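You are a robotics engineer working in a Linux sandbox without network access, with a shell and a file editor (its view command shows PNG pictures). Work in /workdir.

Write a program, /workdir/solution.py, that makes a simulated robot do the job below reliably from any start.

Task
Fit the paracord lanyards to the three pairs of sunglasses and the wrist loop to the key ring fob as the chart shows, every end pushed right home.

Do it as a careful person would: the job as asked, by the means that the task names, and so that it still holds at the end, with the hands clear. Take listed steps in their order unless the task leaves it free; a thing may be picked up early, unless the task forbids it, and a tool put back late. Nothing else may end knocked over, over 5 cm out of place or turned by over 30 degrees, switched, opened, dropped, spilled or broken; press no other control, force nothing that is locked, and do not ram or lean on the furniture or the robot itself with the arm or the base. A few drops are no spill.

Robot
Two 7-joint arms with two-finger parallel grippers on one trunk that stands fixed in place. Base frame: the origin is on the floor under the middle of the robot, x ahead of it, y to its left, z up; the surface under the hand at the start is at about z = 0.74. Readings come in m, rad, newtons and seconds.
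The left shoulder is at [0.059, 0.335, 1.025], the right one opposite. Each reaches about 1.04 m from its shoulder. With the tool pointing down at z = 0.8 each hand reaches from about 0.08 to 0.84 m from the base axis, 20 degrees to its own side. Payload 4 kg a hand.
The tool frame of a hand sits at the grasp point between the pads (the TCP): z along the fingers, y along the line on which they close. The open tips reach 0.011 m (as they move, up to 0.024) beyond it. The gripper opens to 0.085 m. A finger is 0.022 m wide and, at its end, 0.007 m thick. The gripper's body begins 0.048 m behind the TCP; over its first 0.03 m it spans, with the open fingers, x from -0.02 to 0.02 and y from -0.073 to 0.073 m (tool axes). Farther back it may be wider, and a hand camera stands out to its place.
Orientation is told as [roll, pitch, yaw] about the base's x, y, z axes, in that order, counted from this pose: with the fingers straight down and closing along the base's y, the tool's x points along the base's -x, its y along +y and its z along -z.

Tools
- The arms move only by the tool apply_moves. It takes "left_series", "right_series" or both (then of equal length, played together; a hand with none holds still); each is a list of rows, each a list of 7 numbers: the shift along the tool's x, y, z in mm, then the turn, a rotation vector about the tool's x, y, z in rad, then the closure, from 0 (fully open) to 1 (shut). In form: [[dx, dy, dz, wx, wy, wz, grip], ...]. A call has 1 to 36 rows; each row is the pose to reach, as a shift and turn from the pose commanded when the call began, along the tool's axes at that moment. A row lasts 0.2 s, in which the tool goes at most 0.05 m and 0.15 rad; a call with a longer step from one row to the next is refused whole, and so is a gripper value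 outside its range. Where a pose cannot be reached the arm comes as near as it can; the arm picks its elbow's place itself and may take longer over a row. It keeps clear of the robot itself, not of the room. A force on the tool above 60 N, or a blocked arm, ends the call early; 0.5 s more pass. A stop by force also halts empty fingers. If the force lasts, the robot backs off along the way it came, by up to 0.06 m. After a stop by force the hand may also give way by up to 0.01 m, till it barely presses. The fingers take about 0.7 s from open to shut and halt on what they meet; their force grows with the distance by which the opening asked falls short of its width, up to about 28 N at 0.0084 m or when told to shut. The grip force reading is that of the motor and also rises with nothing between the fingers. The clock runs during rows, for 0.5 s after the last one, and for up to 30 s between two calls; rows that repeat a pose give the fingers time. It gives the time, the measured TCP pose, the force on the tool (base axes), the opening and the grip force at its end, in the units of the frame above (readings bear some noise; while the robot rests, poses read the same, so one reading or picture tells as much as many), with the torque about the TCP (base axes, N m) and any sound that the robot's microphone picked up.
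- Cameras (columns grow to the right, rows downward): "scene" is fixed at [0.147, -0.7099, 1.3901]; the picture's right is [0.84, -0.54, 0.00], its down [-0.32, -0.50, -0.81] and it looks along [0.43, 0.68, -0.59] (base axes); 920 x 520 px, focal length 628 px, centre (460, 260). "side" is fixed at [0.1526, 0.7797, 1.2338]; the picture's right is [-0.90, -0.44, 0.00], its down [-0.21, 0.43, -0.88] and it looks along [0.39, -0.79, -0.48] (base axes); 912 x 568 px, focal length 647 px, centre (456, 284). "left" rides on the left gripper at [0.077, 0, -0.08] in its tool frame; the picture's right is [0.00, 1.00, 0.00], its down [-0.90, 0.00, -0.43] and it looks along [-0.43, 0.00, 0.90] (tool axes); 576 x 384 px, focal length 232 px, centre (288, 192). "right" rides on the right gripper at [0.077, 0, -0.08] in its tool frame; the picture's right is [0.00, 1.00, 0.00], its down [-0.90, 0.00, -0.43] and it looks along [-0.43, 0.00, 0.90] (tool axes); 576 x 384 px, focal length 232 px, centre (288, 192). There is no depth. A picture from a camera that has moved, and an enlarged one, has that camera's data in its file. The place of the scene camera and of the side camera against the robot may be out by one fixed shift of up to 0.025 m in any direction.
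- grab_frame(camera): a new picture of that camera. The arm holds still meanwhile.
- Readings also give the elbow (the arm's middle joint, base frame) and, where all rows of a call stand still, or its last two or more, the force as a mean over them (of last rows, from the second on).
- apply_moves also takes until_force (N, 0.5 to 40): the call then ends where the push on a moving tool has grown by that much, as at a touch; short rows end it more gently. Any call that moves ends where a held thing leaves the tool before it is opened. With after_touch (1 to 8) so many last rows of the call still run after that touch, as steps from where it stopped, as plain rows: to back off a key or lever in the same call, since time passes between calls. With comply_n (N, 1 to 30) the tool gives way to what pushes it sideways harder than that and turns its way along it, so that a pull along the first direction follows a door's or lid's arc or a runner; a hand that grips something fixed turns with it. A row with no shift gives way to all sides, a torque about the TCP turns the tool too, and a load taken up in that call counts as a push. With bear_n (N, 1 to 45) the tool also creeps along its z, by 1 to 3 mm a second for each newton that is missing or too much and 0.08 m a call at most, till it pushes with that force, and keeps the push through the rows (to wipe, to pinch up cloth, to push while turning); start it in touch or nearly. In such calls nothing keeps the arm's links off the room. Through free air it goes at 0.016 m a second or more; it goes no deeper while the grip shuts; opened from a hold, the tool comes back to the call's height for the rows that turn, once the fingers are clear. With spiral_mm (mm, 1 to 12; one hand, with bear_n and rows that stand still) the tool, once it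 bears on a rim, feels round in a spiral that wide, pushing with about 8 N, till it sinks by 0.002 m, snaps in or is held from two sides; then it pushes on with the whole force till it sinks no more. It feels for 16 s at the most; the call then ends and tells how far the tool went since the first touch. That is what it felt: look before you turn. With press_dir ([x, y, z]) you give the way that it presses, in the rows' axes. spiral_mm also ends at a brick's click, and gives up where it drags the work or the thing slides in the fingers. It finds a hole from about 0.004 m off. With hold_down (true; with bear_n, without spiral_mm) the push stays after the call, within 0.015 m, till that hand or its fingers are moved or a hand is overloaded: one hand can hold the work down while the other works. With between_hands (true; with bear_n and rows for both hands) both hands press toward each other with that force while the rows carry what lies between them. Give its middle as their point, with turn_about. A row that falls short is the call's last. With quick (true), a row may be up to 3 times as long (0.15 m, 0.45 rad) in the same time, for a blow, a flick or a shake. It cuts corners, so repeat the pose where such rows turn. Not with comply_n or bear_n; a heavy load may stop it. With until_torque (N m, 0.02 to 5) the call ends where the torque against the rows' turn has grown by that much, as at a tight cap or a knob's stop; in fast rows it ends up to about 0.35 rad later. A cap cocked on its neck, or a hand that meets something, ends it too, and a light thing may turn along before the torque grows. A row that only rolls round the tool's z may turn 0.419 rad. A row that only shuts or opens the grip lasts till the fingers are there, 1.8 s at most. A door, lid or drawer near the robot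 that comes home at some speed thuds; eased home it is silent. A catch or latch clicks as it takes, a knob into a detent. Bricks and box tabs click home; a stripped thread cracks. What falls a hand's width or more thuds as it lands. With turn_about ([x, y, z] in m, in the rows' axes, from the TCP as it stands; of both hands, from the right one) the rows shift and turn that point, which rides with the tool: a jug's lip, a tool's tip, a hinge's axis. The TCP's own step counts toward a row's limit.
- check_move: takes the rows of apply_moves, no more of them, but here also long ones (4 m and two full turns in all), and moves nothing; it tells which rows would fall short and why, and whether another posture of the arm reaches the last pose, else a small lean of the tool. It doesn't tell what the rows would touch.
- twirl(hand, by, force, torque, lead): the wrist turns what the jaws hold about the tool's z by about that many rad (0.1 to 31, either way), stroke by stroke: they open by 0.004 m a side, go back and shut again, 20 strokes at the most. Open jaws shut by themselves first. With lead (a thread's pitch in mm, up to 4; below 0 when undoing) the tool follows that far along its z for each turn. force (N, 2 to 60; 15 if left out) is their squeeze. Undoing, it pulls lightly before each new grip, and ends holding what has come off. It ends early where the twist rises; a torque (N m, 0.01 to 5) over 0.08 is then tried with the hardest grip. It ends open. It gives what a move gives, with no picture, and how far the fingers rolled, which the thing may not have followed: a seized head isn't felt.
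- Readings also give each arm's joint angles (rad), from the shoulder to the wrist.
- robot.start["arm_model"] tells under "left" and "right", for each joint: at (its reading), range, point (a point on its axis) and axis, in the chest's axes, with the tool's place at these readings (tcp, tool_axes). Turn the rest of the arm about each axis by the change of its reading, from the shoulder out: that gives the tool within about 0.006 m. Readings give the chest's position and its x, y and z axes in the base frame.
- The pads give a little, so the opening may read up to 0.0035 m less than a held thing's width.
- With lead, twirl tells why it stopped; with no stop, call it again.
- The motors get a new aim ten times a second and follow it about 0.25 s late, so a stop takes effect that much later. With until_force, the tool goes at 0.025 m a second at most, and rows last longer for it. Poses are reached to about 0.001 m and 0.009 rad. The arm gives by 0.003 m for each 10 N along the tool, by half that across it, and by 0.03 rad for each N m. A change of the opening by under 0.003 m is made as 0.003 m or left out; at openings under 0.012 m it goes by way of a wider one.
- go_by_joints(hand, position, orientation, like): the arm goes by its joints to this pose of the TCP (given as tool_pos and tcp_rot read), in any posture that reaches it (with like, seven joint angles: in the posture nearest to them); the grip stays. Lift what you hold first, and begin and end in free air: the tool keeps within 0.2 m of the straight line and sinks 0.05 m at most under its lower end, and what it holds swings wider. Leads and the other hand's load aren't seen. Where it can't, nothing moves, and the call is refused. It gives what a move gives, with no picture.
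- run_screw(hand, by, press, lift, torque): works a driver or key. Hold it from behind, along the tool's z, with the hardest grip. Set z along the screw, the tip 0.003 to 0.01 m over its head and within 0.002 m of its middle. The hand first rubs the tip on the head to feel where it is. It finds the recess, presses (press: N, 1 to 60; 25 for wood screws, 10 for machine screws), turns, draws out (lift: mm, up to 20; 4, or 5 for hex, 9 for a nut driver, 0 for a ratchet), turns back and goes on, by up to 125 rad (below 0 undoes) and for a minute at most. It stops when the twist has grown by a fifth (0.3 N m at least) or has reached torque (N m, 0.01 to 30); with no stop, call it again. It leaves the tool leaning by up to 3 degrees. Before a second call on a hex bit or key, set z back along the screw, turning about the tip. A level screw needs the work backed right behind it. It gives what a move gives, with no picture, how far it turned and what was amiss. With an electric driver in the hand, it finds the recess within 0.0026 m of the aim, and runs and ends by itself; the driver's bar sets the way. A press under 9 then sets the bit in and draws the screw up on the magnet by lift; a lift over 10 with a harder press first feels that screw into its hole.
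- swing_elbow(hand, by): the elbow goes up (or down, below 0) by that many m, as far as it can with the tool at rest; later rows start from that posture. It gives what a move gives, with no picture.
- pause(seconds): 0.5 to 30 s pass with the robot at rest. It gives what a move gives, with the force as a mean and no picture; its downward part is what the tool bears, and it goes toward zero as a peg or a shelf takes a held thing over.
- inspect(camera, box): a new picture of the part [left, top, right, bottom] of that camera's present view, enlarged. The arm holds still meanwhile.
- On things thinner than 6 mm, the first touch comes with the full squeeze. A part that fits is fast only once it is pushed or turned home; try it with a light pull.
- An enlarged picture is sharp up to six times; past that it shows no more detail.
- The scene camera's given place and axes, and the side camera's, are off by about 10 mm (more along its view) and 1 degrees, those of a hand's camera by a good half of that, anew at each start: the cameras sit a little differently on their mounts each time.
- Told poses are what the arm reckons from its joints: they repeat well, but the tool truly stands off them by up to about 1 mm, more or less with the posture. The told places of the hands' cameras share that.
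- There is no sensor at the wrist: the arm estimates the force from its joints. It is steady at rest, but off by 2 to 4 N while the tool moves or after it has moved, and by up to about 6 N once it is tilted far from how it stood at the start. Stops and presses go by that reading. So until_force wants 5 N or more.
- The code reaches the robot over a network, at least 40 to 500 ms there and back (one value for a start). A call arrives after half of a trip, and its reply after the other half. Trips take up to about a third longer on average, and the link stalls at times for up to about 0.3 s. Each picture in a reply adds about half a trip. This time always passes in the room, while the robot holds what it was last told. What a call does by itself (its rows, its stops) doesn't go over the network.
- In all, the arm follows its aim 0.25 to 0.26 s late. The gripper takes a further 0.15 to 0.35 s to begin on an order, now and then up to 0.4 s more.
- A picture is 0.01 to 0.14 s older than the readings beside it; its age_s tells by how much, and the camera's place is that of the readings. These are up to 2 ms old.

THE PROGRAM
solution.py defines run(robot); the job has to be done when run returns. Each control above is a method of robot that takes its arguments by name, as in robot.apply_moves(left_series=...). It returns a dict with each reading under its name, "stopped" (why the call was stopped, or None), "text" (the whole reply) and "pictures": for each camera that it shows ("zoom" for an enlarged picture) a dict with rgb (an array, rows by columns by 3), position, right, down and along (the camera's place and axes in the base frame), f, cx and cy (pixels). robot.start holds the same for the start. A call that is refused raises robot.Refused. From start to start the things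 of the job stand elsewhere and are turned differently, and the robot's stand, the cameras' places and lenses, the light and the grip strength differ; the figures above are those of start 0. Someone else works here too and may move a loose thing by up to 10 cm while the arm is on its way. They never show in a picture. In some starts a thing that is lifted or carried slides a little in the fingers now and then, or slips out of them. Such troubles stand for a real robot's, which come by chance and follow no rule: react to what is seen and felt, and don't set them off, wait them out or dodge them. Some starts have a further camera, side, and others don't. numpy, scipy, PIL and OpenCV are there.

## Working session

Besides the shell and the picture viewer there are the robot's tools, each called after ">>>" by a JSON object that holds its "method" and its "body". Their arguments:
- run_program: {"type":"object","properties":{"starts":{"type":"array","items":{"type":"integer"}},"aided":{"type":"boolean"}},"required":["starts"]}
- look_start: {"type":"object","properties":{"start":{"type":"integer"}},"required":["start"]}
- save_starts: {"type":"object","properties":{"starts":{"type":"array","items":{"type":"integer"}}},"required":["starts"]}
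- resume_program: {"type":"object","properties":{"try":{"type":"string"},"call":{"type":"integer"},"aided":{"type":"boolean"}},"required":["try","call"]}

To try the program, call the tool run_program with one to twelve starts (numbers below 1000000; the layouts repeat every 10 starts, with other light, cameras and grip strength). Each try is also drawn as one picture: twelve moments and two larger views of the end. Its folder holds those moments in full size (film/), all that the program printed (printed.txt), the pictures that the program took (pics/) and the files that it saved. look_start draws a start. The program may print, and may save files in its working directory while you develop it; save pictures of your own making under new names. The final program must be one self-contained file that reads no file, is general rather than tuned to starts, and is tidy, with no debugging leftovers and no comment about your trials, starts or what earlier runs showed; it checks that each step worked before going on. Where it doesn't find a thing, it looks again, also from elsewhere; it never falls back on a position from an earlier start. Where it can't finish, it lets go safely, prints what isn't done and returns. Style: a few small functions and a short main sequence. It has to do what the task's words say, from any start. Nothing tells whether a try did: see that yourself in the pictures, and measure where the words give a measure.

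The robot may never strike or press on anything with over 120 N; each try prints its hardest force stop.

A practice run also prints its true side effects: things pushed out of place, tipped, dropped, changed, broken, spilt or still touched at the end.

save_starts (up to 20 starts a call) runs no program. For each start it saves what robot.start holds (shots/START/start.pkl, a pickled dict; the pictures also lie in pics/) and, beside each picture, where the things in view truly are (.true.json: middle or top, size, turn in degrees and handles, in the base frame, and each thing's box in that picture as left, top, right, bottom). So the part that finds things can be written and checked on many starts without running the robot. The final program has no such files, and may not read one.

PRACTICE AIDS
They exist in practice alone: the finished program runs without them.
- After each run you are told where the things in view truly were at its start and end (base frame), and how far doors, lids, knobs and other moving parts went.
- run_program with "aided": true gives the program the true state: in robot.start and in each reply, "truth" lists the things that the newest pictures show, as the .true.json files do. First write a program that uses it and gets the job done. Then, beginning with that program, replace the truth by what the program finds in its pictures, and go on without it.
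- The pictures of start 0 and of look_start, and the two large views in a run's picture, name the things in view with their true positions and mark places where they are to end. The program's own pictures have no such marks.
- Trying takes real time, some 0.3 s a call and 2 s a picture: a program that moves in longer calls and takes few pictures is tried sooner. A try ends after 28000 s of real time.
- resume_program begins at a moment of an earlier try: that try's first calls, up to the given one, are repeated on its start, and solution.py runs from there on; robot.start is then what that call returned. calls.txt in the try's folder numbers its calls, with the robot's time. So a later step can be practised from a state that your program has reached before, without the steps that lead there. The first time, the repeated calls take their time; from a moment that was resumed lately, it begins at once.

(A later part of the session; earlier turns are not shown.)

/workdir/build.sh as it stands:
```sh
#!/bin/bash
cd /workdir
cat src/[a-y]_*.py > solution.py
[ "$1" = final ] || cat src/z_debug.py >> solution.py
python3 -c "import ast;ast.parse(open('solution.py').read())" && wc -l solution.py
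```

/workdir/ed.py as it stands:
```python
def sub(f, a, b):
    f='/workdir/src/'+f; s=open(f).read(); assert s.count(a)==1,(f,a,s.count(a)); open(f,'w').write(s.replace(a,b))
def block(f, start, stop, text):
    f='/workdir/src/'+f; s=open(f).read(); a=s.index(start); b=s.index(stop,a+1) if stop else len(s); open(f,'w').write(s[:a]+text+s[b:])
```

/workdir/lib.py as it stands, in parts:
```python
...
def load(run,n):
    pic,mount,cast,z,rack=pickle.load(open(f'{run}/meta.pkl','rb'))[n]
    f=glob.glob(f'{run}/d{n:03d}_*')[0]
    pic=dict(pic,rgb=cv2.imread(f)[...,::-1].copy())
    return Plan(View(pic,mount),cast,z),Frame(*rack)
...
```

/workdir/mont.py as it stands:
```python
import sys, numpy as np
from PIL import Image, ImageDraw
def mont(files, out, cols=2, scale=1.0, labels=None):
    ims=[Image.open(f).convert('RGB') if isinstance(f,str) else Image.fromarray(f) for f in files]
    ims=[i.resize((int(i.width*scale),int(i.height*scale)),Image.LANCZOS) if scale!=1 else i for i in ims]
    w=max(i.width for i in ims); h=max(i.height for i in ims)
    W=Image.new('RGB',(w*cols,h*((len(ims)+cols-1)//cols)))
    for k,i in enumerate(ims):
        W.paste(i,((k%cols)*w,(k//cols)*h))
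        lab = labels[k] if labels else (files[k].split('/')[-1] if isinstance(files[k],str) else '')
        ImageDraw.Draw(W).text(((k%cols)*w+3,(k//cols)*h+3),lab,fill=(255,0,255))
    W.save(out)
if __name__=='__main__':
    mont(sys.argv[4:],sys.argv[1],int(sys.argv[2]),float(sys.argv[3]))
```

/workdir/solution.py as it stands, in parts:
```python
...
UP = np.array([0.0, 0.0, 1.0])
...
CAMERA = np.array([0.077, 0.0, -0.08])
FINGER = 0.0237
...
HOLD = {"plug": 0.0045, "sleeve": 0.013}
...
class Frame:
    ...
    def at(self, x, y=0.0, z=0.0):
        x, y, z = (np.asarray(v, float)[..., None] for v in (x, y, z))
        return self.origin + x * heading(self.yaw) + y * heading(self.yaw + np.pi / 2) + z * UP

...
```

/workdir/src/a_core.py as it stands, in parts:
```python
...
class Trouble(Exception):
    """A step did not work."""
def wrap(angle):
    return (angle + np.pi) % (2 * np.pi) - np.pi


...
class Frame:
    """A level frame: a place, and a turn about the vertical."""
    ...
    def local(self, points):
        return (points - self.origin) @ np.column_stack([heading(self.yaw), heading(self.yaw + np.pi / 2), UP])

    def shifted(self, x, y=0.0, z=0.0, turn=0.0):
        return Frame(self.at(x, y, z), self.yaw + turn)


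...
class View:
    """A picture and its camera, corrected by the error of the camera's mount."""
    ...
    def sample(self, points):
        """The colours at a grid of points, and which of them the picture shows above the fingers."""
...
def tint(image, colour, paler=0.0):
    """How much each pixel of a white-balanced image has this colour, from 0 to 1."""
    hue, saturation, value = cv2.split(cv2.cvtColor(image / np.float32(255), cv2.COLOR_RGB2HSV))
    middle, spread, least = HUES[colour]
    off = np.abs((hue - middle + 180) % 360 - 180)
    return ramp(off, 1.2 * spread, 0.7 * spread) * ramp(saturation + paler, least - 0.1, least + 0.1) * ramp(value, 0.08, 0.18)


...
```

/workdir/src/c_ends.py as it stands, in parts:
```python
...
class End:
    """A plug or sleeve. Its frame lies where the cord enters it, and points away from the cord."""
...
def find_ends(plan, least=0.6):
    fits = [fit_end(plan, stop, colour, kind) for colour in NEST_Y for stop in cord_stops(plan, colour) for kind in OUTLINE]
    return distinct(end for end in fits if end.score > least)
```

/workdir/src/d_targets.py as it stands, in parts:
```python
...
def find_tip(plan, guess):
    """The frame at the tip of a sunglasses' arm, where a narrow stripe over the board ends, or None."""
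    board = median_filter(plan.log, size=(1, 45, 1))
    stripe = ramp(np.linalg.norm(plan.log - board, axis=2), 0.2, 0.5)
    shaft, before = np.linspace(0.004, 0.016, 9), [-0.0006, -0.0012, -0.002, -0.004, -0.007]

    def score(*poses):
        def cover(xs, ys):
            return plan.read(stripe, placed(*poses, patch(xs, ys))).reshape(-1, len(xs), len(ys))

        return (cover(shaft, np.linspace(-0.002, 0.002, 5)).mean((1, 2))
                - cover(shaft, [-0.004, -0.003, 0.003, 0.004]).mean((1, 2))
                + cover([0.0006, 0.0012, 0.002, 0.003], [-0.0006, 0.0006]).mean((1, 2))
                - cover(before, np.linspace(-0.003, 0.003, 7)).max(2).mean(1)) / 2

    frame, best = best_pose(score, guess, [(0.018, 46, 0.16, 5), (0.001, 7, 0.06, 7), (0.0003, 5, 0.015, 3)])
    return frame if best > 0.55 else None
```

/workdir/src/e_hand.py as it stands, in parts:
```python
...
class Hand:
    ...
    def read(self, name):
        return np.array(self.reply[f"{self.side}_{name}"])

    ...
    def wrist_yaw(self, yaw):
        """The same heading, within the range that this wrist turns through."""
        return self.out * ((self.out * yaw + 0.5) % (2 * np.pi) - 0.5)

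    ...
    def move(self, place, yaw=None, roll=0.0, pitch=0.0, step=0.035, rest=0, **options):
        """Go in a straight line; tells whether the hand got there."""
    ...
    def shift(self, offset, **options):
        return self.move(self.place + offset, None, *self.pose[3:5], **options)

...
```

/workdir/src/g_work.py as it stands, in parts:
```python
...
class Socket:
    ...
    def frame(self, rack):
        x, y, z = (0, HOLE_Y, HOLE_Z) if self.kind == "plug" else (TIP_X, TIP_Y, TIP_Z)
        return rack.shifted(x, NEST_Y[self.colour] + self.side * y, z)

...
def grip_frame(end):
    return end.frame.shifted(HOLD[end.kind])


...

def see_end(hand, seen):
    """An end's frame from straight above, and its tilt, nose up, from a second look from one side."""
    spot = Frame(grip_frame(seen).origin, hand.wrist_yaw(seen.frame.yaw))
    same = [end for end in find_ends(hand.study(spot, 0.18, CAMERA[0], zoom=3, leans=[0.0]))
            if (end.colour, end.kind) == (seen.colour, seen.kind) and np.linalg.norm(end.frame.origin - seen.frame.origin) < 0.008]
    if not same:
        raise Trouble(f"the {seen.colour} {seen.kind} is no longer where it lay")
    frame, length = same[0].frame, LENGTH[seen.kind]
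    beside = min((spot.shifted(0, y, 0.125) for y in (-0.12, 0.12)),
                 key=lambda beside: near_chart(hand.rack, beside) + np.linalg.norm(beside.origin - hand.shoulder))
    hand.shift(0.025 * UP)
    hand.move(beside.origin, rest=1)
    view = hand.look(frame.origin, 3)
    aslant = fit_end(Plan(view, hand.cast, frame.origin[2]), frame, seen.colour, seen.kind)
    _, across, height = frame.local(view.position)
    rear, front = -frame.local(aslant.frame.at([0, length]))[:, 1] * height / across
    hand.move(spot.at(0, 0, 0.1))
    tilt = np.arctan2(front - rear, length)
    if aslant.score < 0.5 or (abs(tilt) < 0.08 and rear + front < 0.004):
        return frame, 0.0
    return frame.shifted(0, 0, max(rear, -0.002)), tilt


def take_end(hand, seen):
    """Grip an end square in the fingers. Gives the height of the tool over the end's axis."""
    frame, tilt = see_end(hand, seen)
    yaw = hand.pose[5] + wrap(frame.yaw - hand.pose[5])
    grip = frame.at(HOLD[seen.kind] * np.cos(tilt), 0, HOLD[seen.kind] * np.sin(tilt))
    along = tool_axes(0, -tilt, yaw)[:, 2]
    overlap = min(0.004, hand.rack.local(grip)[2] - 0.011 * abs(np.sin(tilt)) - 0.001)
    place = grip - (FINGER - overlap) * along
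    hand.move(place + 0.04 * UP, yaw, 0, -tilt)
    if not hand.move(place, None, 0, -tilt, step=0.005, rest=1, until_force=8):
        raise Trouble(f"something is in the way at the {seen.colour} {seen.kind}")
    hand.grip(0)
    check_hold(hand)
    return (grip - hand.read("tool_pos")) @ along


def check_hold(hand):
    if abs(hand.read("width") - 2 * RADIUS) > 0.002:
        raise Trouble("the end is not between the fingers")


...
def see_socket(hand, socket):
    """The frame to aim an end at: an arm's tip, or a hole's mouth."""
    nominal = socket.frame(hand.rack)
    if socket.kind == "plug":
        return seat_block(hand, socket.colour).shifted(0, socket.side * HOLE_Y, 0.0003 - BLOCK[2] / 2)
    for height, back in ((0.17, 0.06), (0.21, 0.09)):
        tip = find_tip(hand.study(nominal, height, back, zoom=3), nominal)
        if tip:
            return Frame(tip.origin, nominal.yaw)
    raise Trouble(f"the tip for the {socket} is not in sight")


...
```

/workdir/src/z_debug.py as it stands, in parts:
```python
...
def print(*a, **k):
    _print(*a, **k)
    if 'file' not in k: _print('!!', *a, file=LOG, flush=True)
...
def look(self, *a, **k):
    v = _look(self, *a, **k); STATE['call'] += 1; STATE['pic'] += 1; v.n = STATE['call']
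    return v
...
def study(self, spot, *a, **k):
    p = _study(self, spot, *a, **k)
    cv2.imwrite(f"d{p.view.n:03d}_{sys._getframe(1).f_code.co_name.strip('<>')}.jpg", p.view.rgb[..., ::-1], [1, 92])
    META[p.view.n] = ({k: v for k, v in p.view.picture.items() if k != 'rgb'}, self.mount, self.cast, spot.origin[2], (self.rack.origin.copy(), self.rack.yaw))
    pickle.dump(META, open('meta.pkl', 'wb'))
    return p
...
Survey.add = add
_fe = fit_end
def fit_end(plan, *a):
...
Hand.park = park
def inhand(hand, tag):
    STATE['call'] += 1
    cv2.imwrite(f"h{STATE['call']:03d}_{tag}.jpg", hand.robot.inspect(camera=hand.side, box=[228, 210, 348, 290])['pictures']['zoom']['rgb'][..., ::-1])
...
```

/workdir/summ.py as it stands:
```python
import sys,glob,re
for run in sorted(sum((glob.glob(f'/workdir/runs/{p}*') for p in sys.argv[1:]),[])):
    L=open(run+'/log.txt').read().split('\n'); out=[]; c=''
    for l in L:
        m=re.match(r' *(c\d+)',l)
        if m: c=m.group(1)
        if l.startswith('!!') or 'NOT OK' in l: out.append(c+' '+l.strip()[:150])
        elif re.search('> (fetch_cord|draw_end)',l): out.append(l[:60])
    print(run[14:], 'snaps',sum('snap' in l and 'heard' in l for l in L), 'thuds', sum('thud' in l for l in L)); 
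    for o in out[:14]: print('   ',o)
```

View /workdir/v/m.png

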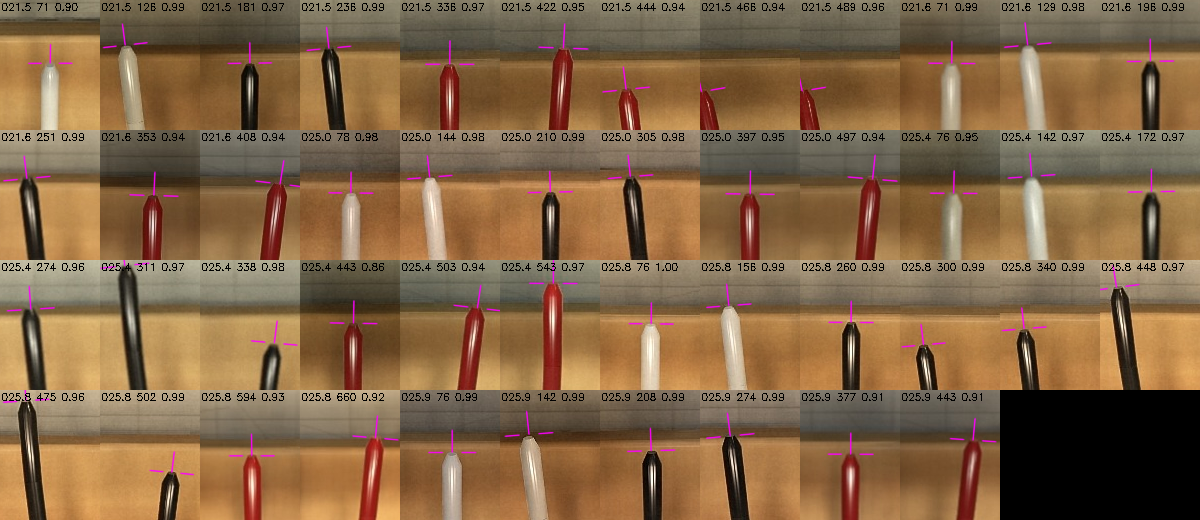

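```bash
cd /workdir && python3 - <<'EOF'
from ed import *
sub('d_targets.py','best > 0.55 else','best > 0.75 else')
open('src/d_targets.py','a').write('''

# ---------------------------------------------------------------- seeing an end between the fingers

# What bounds a held end in the picture, as along, across and up: the cord's entry, and the front.
MARKS = {"plug": [(0, 0, 0.0024), (0.030, 0, 0.0018)], "sleeve": [(0, 0, 0.0024), (0.033, 0.0035, 0.0049)]}


def held_span(view, cast, end):
    """Where along its supposed axis a held end seems to begin and to stop."""
    along = np.arange(-0.012, 0.046, 0.0001)

    def strip(y):
        return view.sample(end.frame.at(along[:, None], y + np.linspace(-0.0006, 0.0006, 7)[None]))[0].mean(1, keepdims=True) / cast

    def fall(values, low, high):
        drops = np.convolve(values, [-1] * 12 + [1] * 12, "same") / 12
        return along[np.argmax(drops * (along > low) * (along < high))]

    middle = strip(0)
    rear = fall(tint(middle, end.colour)[:, 0], -0.01, 0.012)
    if end.kind == "plug":
        log = np.log(middle[:, 0] + 12)
        return np.array([rear, fall(2.5 * log[:, 2] - 1.5 * log[:, 0], 0.024, 0.044)])
    return np.array([rear, min(fall(-np.log(strip(y)[:, 0, 0] + 12), 0.026, 0.044) for y in (-0.0035, 0.0035))])
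''')
f='g_work.py'
block(f,'def see_end','def check_hold','''def take_end(hand, seen):
    """Look closely at an end and grip it. Gives the height of the tool over the end's axis."""
    spot = grip_frame(seen)
    plan = hand.study(Frame(spot.origin, hand.wrist_yaw(spot.yaw)), 0.18, CAMERA[0], zoom=3, leans=[0.0])
    same = [end for end in find_ends(plan) if (end.colour, end.kind) == (seen.colour, seen.kind)
            and np.linalg.norm(end.frame.origin - seen.frame.origin) < 0.012]
    if not same:
        raise Trouble(f"the {seen.colour} {seen.kind} is no longer where it lay")
    grip = grip_frame(same[0])
    hand.move(grip.at(0, 0, 0.06), hand.pose[5] + wrap(grip.yaw - hand.pose[5]))
    if not hand.move(grip.at(0, 0, FINGER - 0.004), step=0.005, rest=1, until_force=8):
        raise Trouble(f"something is in the way at the {seen.colour} {seen.kind}")
    hand.grip(0)
    hand.held = (seen, hand.read("tool_pos")[2] - grip.origin[2])
    check_hold(hand)
    return hand.held[1]


''')
sub(f,'((0.17, 0.06), (0.21, 0.09))','((0.17, 0.07), (0.17, 0.12), (0.22, 0.05))')
sub(f,'''            hand.grip(0)
            hand.shift(rise * UP)
''','''            hand.grip(0)
            check_hold(hand)
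            hand.shift(rise * UP)
''')
f='z_debug.py'
block(f,'_fe = fit_end','_park =','')
block(f,'def inhand','_ch =','''HELD = {}
def inhand(hand, tag):
    seen, height = hand.held
    end = End(Frame(hand.read('tool_pos') - height * UP, hand.read('tcp_rot')[2]).shifted(-HOLD[seen.kind]), seen.colour, seen.kind, 1)
    view = hand.look(end.frame.at(0.016), 4.5)
    cv2.imwrite(f"h{view.n:03d}_{tag}.jpg", view.rgb[..., ::-1], [1, 95])
    HELD[view.n] = ({k: v for k, v in view.picture.items() if k != 'rgb'}, hand.mount, hand.cast, (end.frame.origin, end.frame.yaw, end.colour, end.kind), hand.read('tcp_rot'))
    pickle.dump(HELD, open('held.pkl', 'wb'))
''')
EOF
./build.sh
```

```text
1077 solution.py
```

>>> {"method": "run_program", "body": {"starts": [6,18,24,35]}}

```text
start 6: the program ran to its end; ended at 780 s after 500 calls; force stops 0; side effects: none; picture: runs/026_start6/film.png
truly, at the start (base frame, m): orange lanyard cord middle [0.736, 0.337, 0.743]; orange cord sleeve middle [0.887, 0.332, 0.746], turned -91.0 degrees; orange cord plug middle [0.587, 0.337, 0.746], turned -91.0 degrees; orange lanyard cord middle [0.665, 0.403, 0.743]; orange cord plug middle [0.516, 0.402, 0.746], turned -90.0 degrees; orange cord sleeve middle [0.816, 0.403, 0.746], turned -90.0 degrees; blue lanyard cord middle [0.612, 0.378, 0.743]; blue cord sleeve middle [0.762, 0.365, 0.746], turned -96.0 degrees; blue cord plug middle [0.464, 0.395, 0.746], turned -96.0 degrees; blue lanyard cord middle [0.67, 0.311, 0.743]; blue cord plug middle [0.521, 0.315, 0.746], turned -92.0 degrees; blue cord sleeve middle [0.82, 0.304, 0.746], turned -92.0 degrees; green lanyard cord middle [0.657, -0.299, 0.743]; green cord sleeve middle [0.797, -0.352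, 0.746], turned -111.0 degrees; green cord plug middle [0.518, -0.245, 0.746], turned -111.0 degrees; green lanyard cord middle [0.676, -0.301, 0.743]
truly, at the end (base frame, m): orange lanyard cord middle [0.505, 0.18, 0.751]; orange cord sleeve middle [0.562, 0.157, 0.78], turned 86.0 degrees; orange cord plug middle [0.571, 0.199, 0.76], turned 90.0 degrees; orange lanyard cord middle [0.497, 0.236, 0.753]; orange cord plug middle [0.571, 0.224, 0.76], turned 90.0 degrees; orange cord sleeve middle [0.568, 0.269, 0.78], turned -86.0 degrees; blue lanyard cord middle [0.495, 0.1, 0.752]; blue cord sleeve middle [0.566, 0.119, 0.78], turned -27.0 degrees; blue cord plug middle [0.571, 0.076, 0.76], turned 90.0 degrees; blue lanyard cord middle [0.504, 0.037, 0.751]; blue cord plug middle [0.571, 0.051, 0.76], turned 90.0 degrees; blue cord sleeve middle [0.564, 0.007, 0.78], turned -93.0 degrees; green lanyard cord middle [0.502, -0.052, 0.751]; green cord sleeve middle [0.564, -0.029, 0.78], turned 92.0 degrees; green cord plug middle [0.571, -0.072, 0.76], turned 90.0 degrees; green lanyard cord middle [0.495, -0.113, 0.753]

start 18: the program ran to its end; ended at 859 s after 553 calls; force stops 0; side effects: none; picture: runs/026_start18/film.png
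truly, at the start (base frame, m): orange lanyard cord middle [0.692, 0.412, 0.748]; orange cord sleeve middle [0.794, 0.306, 0.749], turned 22.0 degrees; orange cord plug middle [0.566, 0.485, 0.746], turned -100.0 degrees; orange lanyard cord middle [0.773, 0.461, 0.743]; orange cord plug middle [0.627, 0.449, 0.746], turned -85.0 degrees; orange cord sleeve middle [0.918, 0.482, 0.746], turned -84.0 degrees; blue lanyard cord middle [0.645, 0.422, 0.743]; blue cord sleeve middle [0.795, 0.412, 0.746], turned -94.0 degrees; blue cord plug middle [0.497, 0.434, 0.746], turned -94.0 degrees; blue lanyard cord middle [0.73, 0.376, 0.743]; blue cord plug middle [0.581, 0.377, 0.746], turned -91.0 degrees; blue cord sleeve middle [0.881, 0.374, 0.746], turned -91.0 degrees; green lanyard cord middle [0.678, -0.19, 0.743]; green cord sleeve middle [0.829, -0.196, 0.746], turned -92.0 degrees; green cord plug middle [0.53, -0.183, 0.746], turned -92.0 degrees; green lanyard cord middle [0.708, -0.266, 0.744]
truly, at the end (base frame, m): orange lanyard cord middle [0.548, 0.24, 0.751]; orange cord sleeve middle [0.608, 0.214, 0.78], turned 88.0 degrees; orange cord plug middle [0.621, 0.248, 0.76], turned 91.0 degrees; orange lanyard cord middle [0.548, 0.303, 0.751]; orange cord plug middle [0.621, 0.273, 0.76], turned 91.0 degrees; orange cord sleeve middle [0.621, 0.325, 0.779], turned -97.0 degrees; blue lanyard cord middle [0.545, 0.151, 0.752]; blue cord sleeve middle [0.617, 0.171, 0.78], turned -83.0 degrees; blue cord plug middle [0.621, 0.126, 0.76], turned 90.0 degrees; blue lanyard cord middle [0.553, 0.088, 0.751]; blue cord plug middle [0.621, 0.101, 0.76], turned 90.0 degrees; blue cord sleeve middle [0.613, 0.059, 0.78], turned 124.0 degrees; green lanyard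 cord middle [0.553, 0.005, 0.751]; green cord sleeve middle [0.617, 0.024, 0.779], turned -78.0 degrees; green cord plug middle [0.621, -0.022, 0.76], turned 89.0 degrees; green lanyard cord middle [0.544, -0.067, 0.752]
left hand: the sleeve did not snap home
right hand: the yellow block is not in sight

start 24: the program ran to its end; ended at 959 s after 600 calls; force stops 0; side effects: none; picture: runs/026_start24/film.png
truly, at the start (base frame, m): orange lanyard cord middle [0.493, 0.44, 0.744]; orange cord sleeve middle [0.606, 0.458, 0.746], turned 156.0 degrees; orange cord plug middle [0.403, 0.444, 0.746], turned 163.0 degrees; orange lanyard cord middle [0.439, 0.433, 0.744]; orange cord plug middle [0.393, 0.414, 0.746], turned 3.0 degrees; orange cord sleeve middle [0.454, 0.326, 0.746], turned -145.0 degrees; blue lanyard cord middle [0.593, 0.395, 0.743]; blue cord sleeve middle [0.722, 0.448, 0.746], turned -74.0 degrees; blue cord plug middle [0.458, 0.352, 0.746], turned -65.0 degrees; blue lanyard cord middle [0.527, 0.294, 0.743]; blue cord plug middle [0.378, 0.292, 0.746], turned -90.0 degrees; blue cord sleeve middle [0.678, 0.293, 0.746], turned -90.0 degrees; green lanyard cord middle [0.45, -0.228, 0.743]; green cord sleeve middle [0.598, -0.257, 0.746], turned -101.0 degrees; green cord plug middle [0.304, -0.199, 0.746], turned -101.0 degrees; green lanyard cord middle [0.523, -0.299, 0.743]
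truly, at the end (base frame, m): orange lanyard cord middle [0.354, 0.247, 0.751]; orange cord sleeve middle [0.417, 0.268, 0.78], turned -75.0 degrees; orange cord plug middle [0.421, 0.223, 0.76], turned 91.0 degrees; orange lanyard cord middle [0.345, 0.17, 0.752]; orange cord plug middle [0.421, 0.198, 0.76], turned 91.0 degrees; orange cord sleeve middle [0.413, 0.156, 0.78], turned 89.0 degrees; blue lanyard cord middle [0.345, 0.1, 0.752]; blue cord sleeve middle [0.417, 0.12, 0.78], turned -83.0 degrees; blue cord plug middle [0.421, 0.075, 0.76], turned 91.0 degrees; blue lanyard cord middle [0.352, 0.037, 0.751]; blue cord plug middle [0.421, 0.05, 0.76], turned 91.0 degrees; blue cord sleeve middle [0.413, 0.009, 0.78], turned -98.0 degrees; green lanyard cord middle [0.352, -0.055, 0.751]; green cord sleeve middle [0.413, -0.031, 0.78], turned -85.0 degrees; green cord plug middle [0.421, -0.073, 0.76], turned 89.0 degrees; green lanyard cord middle [0.376, -0.154, 0.751]
left hand: the orange block is not in sight
left hand: the orange block is not in sight
left hand: the orange plug is no longer where it lay
left hand: the orange block is not in sight
left hand: the orange plug is no longer where it lay
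left hand: the orange plug is no longer where it lay

start 35: the program ran to its end; ended at 859 s after 537 calls; force stops 0; side effects: none; picture: runs/026_start35/film.png
truly, at the start (base frame, m): orange lanyard cord middle [0.685, 0.345, 0.743]; orange cord sleeve middle [0.836, 0.35, 0.746], turned -87.0 degrees; orange cord plug middle [0.537, 0.335, 0.746], turned -87.0 degrees; orange lanyard cord middle [0.768, 0.278, 0.743]; orange cord plug middle [0.621, 0.303, 0.746], turned -100.0 degrees; orange cord sleeve middle [0.916, 0.25, 0.746], turned -100.0 degrees; blue lanyard cord middle [0.699, 0.242, 0.743]; blue cord sleeve middle [0.85, 0.243, 0.746], turned -90.0 degrees; blue cord plug middle [0.55, 0.244, 0.746], turned -90.0 degrees; blue lanyard cord middle [0.672, 0.202, 0.743]; blue cord plug middle [0.524, 0.213, 0.746], turned -94.0 degrees; blue cord sleeve middle [0.822, 0.19, 0.746], turned -94.0 degrees; green lanyard cord middle [0.84, -0.351, 0.744]; green cord sleeve middle [0.883, -0.44, 0.746], turned -107.0 degrees; green cord plug middle [0.932, -0.297, 0.746], turned 84.0 degrees; green lanyard cord middle [0.691, -0.366, 0.743]
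truly, at the end (base frame, m): orange lanyard cord middle [0.545, 0.147, 0.752]; orange cord sleeve middle [0.617, 0.168, 0.78], turned -86.0 degrees; orange cord plug middle [0.621, 0.123, 0.76], turned 91.0 degrees; orange lanyard cord middle [0.554, 0.083, 0.751]; orange cord plug middle [0.621, 0.098, 0.76], turned 91.0 degrees; orange cord sleeve middle [0.614, 0.056, 0.78], turned -63.0 degrees; blue lanyard cord middle [0.544, 0.0, 0.752]; blue cord sleeve middle [0.616, 0.019, 0.78], turned -72.0 degrees; blue cord plug middle [0.621, -0.025, 0.76], turned 91.0 degrees; blue lanyard cord middle [0.554, -0.064, 0.751]; blue cord plug middle [0.621, -0.05, 0.76], turned 93.0 degrees; blue cord sleeve middle [0.615, -0.093, 0.78], turned -87.0 degrees; green lanyard cord middle [0.552, -0.223, 0.752]; green cord sleeve middle [0.617, -0.242, 0.779], turned 91.0 degrees; green cord plug middle [0.621, -0.196, 0.76], turned -91.0 degrees; green lanyard cord middle [0.552, -0.156, 0.752]
right hand: the cord is not between the fingers
```

```bash
cd /workdir && cat > t_held.py <<'EOF'
from lib import *
def nominal(view,end):
    cam=end.frame.local(view.position); m=np.array(MARKS[end.kind])
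    return cam[0]+(m[:,0]-cam[0])*cam[2]/(cam[2]-m[:,2])
for run in sorted(sum((glob.glob(f'runs/{p}*') for p in sys.argv[1:]),[])):
    H=pickle.load(open(run+'/held.pkl','rb')); out=''
    for n,(pic,mount,cast,(o,yaw,col,kind),rot) in H.items():
        f=glob.glob(f'{run}/h{n:03d}_*')[0]
        view=View(dict(pic,rgb=cv2.imread(f)[...,::-1].copy()),mount); end=End(Frame(o,yaw),col,kind,1)
        d=(held_span(view,cast,end)-nominal(view,end))*1000
        out+=(f' | {n}{col[0]}{kind[0]} ' if 'take' in f else '>')+f'{d[0]:.1f},{d[1]:.1f}'
    print(run[5:],out)
EOF
python3 t_held.py 026; python3 summ.py 026; grep -B7 "sleeve did not" runs/026_start18/log.txt | cut -c1-150; grep -B3 "not in sight\|no longer" runs/026_start24/log.txt runs/026_start18/log.txt -h| cut -c1-170 | grep -v "^--" | head -24
```

```text
026_start18  | 53bp -1.7,2.0>1.7,2.6 | 84bs -0.5,-1.7>-1.4,-2.5 | 111bp -3.0,11.4>0.9,1.3 | 142bs -0.3,-1.2>-0.9,-2.3 | 169op 0.1,0.3>-0.4,10.1 | 200os -0.7,-2.1>-2.0,-3.7 | 227op -0.2,0.1>0.2,10.1 | 258os -0.2,-1.4>-1.2,-2.4 | 281os -0.7,-2.5>-0.5,-1.9 | 334gp -3.2,-0.1>-10.8,-1.3 | 365gs -1.5,-3.1>-2.6,-3.1 | 392gp -1.8,0.7>-10.0,0.0 | 423gs -0.9,-2.3>-2.0,-2.7 | 500yp -0.8,0.2>-1.0,8.1 | 530yp -0.7,-0.6>-1.3,8.6
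026_start24  | 47bp -2.0,0.2>0.1,-1.5 | 78bs 0.0,-2.3>-1.3,-2.2 | 105bp -1.7,1.4>0.9,-0.7 | 136bs -0.1,-2.4>-0.7,-1.6 | 182os 0.3,-1.1>-0.4,-0.4 | 223op -0.2,0.2>-1.5,7.6 | 253os -0.8,-10.6>-1.0,-1.8 | 316op -0.7,1.0>-1.3,-0.6 | 385gp -4.3,0.8>-9.2,0.6 | 430gs -1.0,-1.8>-8.2,-3.2 | 488gp 0.0,12.0>-4.4,0.8 | 520gs -1.6,-2.1>-2.5,-3.3 | 547yp 0.1,12.0>0.1,9.9 | 577yp 0.7,4.3>-0.8,7.8
026_start35  | 47bp -1.0,1.7>1.3,0.8 | 78bs -0.2,-0.9>-1.1,-1.3 | 105bp -2.8,0.5>-0.8,-0.4 | 136bs -0.1,-0.4>-1.7,-1.2 | 163op 1.0,1.3>-0.2,9.4 | 194os -0.1,-0.8>-1.5,-1.9 | 221op 0.5,0.3>-0.3,0.2 | 252os 0.5,-0.1>-0.8,-1.0 | 316gp -4.2,0.6>-7.0,0.2 | 347gs -0.9,-1.5>-1.4,-1.2 | 426gs -2.5,-3.3>-3.2,-3.3 | 453gp 0.2,5.8>-1.0,0.1 | 483yp -2.6,12.2>-1.4,-0.1 | 514yp 0.2,1.2>-1.1,-0.1
026_start6  | 47bp -2.7,-0.2>1.0,1.4 | 78bs -0.5,-1.9>-1.7,-3.1 | 105bp -3.1,0.3>0.4,0.9 | 136bs -0.1,-0.7>-1.2,-2.9 | 163op -1.5,-0.6>-1.2,9.0 | 194os -0.5,-1.8>-1.3,-3.6 | 221op -0.0,0.2>0.1,0.1 | 252os -0.6,-2.3>-1.5,-3.2 | 316gp -2.2,-0.3>-7.2,-2.0 | 347gs -1.3,-2.6>-4.9,-3.0 | 374gp -5.7,-0.3>-4.9,-0.7 | 405gs -2.0,-2.9>-2.8,-3.2 | 432yp -3.0,-0.1>-2.2,-1.2 | 477yp -0.6,-0.7>-1.4,8.1
026_start18 snaps 14 thuds 0
    c263 !! left hand: the sleeve did not snap home
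    c443 > fetch_cord (survey, yellow, F[ -75. -424.    0.]-90)
    c464 !! right hand: the yellow block is not in sight
026_start24 snaps 14 thuds 0
    c146 !! left hand: the orange block is not in sight
    c201 !! left hand: the orange block is not in sight
    c274 !! left hand: the orange plug is no longer where it lay
    c278 !! left hand: the orange block is not in sight
    c294 !! left hand: the orange plug is no longer where it lay
    c302 !! left hand: the orange plug is no longer where it lay
    c408 > draw_end (survey, green, (gs[ -19 -291]-78/0.94), [  
    c450 > fetch_cord (survey, green, F[ -75. -278.    0.]-90)
026_start35 snaps 14 thuds 0
    c367 > fetch_cord (survey, green, F[ -75. -318.    0.]-90)
    c371 !! right hand: the cord is not between the fingers
    c387 > fetch_cord (survey, green, F[ -75. -318.    0.]-90)
026_start6 snaps 14 thuds 0
    c455 > draw_end (survey, yellow, (yp[ -80 -443]-87/1.00), [ 
c248 > fit_second_end (left orange sleeve, left orange plug, F[-75.  330.9   0. ]90)
survey [250] os[-75 315]86/0.96c0.00 op[ 10 157]-159/0.74c0.22X op[-74 129]-162/0.73c0.30X op[  9 132]-153/0.61c0.25X
c252 < see_socket F[-13.1 198.3  40. ]0
   c256 t416 move l [-72.9 327.7  25.4] err [-0.3  0.2  0.3] yaw1.49 w17.6 F [-0.8  1.3  2. ] 
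c260 > push_home (F[-39.1 198.3  59.5]0, sleeve)
   c261 t424 move l [-38.8 198.3  59.2] err [-0.3 -0.1  0.3] yaw-0.00 w11.9 F [-0.7  0.6  0.7] 
   c263 t431 move l [-12.5 198.1  59.1] err [23.4  0.1  0.4] yaw-0.00 w11.9 F [-1.6  0.3  0.4]  stopped in row 29 (left hand): FORCE
!! left hand: the sleeve did not snap home
c146 < fit_second_end left blue sleeve
c146 > fit_first_end ((right orange sleeve, right orange plug))
survey [148, 150, 153] os[ 19 276]-54/0.89c0.05X op[-21 398]-98/0.82c0.00 op[ 34 373]-169/0.71c0.13X
!! left hand: the orange block is not in sight
c201 < fit_first_end (right orange sleeve, F[-75.  261.7   0. ]90)
c201 > fit_second_end (right orange plug, right orange sleeve, F[-75.  261.7   0. ]90)
survey [203] op[-83 234]85/1.00c0.00 op[-17 317]85/0.89c0.00
!! left hand: the orange block is not in sight
c270 > fit_second_end (left orange plug, left orange sleeve, F[-75.  368.5   0. ]90)
survey [272] op[-88 337]87/1.00c0.00
c274 < see_socket F[  0.1 160.4  20.3]0
!! left hand: the orange plug is no longer where it lay
c276 > put_down ()
c278 > fit_second_end (left orange plug, left orange sleeve, F[-75.  368.5   0. ]90)
survey [280] op[-87 337]87/1.00c0.00
!! left hand: the orange block is not in sight
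c290 > fit_second_end (left orange plug, left orange sleeve, F[-75.  368.5   0. ]90)
survey [292] op[-88 337]87/1.00c0.00
c294 < see_socket F[  0.2 160.   20.3]1
!! left hand: the orange plug is no longer where it lay
c298 > fit_second_end (left orange plug, left orange sleeve, F[-75.  368.5   0. ]90)
survey [300] op[-88 337]87/1.00c0.00
c302 < see_socket F[  0.1 160.   20.3]0
!! left hand: the orange plug is no longer where it lay
```

```bash
cd /workdir && ls runs/026_start24/d15[4-9]* runs/026_start24/d27[56]* runs/026_start18/d46[5-9]*; python3 mont.py v/m.png 3 0.7 $(ls runs/026_start24/d15[4-9]* | head -2) runs/026_start24/d276* $(ls runs/026_start18/d47[0-9]* | head -2) runs/026_start18/h262*
```

```text
runs/026_start18/d468_add.jpg
runs/026_start24/d156_see_block.jpg
runs/026_start24/d158_see_block.jpg
runs/026_start24/d276_take_end.jpg
```

View /workdir/v/m.png

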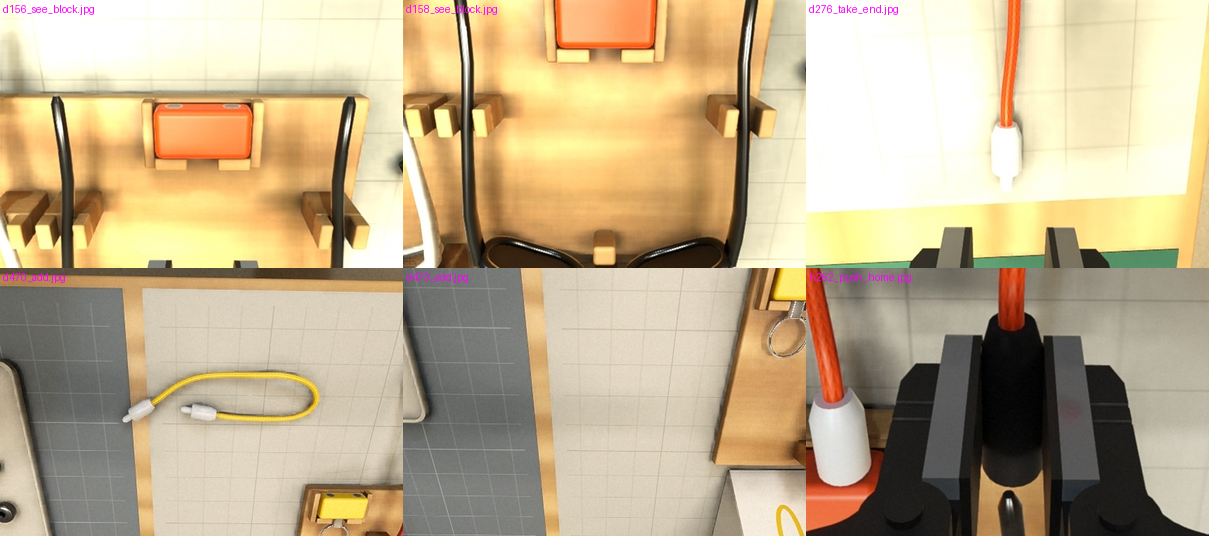

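```bash
cd /workdir; cat build.sh; wc -l src/*; cat ed.py; cat summ.py; cat lib.py
```

```text
#!/bin/bash
cd /workdir
cat src/[a-y]_*.py > solution.py
[ "$1" = final ] || cat src/z_debug.py >> solution.py
python3 -c "import ast;ast.parse(open('solution.py').read())" && wc -l solution.py
  148 src/a_core.py
   47 src/b_cal.py
  139 src/c_ends.py
   65 src/d_targets.py
  120 src/e_hand.py
   52 src/f_setup.py
  416 src/g_work.py
   90 src/z_debug.py
 1077 total
def sub(f, a, b):
    f='/workdir/src/'+f; s=open(f).read(); assert s.count(a)==1,(f,a,s.count(a)); open(f,'w').write(s.replace(a,b))
def block(f, start, stop, text):
    f='/workdir/src/'+f; s=open(f).read(); a=s.index(start); b=s.index(stop,a+1) if stop else len(s); open(f,'w').write(s[:a]+text+s[b:])
import sys,glob,re
for run in sorted(sum((glob.glob(f'/workdir/runs/{p}*') for p in sys.argv[1:]),[])):
    L=open(run+'/log.txt').read().split('\n'); out=[]; c=''
    for l in L:
        m=re.match(r' *(c\d+)',l)
        if m: c=m.group(1)
        if l.startswith('!!') or 'NOT OK' in l: out.append(c+' '+l.strip()[:150])
        elif re.search('> (fetch_cord|draw_end)',l): out.append(l[:60])
    print(run[14:], 'snaps',sum('snap' in l and 'heard' in l for l in L), 'thuds', sum('thud' in l for l in L)); 
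    for o in out[:14]: print('   ',o)
import glob,pickle,json,sys,time
exec(''.join(open(f).read() for f in sorted(glob.glob('/workdir/src/[a-y]_*.py'))))
from mont import mont
np.set_printoptions(precision=1, suppress=True, linewidth=170)
def load(run,n):
    pic,mount,cast,z,rack=pickle.load(open(f'{run}/meta.pkl','rb'))[n]
    f=glob.glob(f'{run}/d{n:03d}_*')[0]
    pic=dict(pic,rgb=cv2.imread(f)[...,::-1].copy())
    return Plan(View(pic,mount),cast,z),Frame(*rack)
def draw(plan,ends):
    im=plan.view.rgb.copy()
    for e in ends:
        o=np.array(OUTLINE[e.kind]); o=np.vstack([o,o[::-1]*[1,-1]])
        px=plan.view.project(e.frame.at(o[:,0],o[:,1]))
        cv2.polylines(im,[(px*16).astype(np.int32)],True,(255,0,255),1,cv2.LINE_AA,4)
        cv2.putText(im,f'{e.colour[0]}{e.kind[0]}{e.score:.2f}',tuple(px[0].astype(int)+[8,0]),0,0.5,(255,255,0),1)
    return im
def old_plans(keys=('survey','close')):
    M=pickle.load(open('/workdir/v/mounts.pkl','rb'))
    for (s,c),m in M.items():
        D=pickle.load(open(f'/workdir/runs/009_start{s}/data.pkl','rb')); d=D[c]
        for key in keys:
            for k,p in enumerate(d[key]): yield f'{s}{c[0]}{key[0]}{k}',Plan(View(p,m),d['cast'],0.746),[t for t in D['truth'] if 'size' in t]
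```

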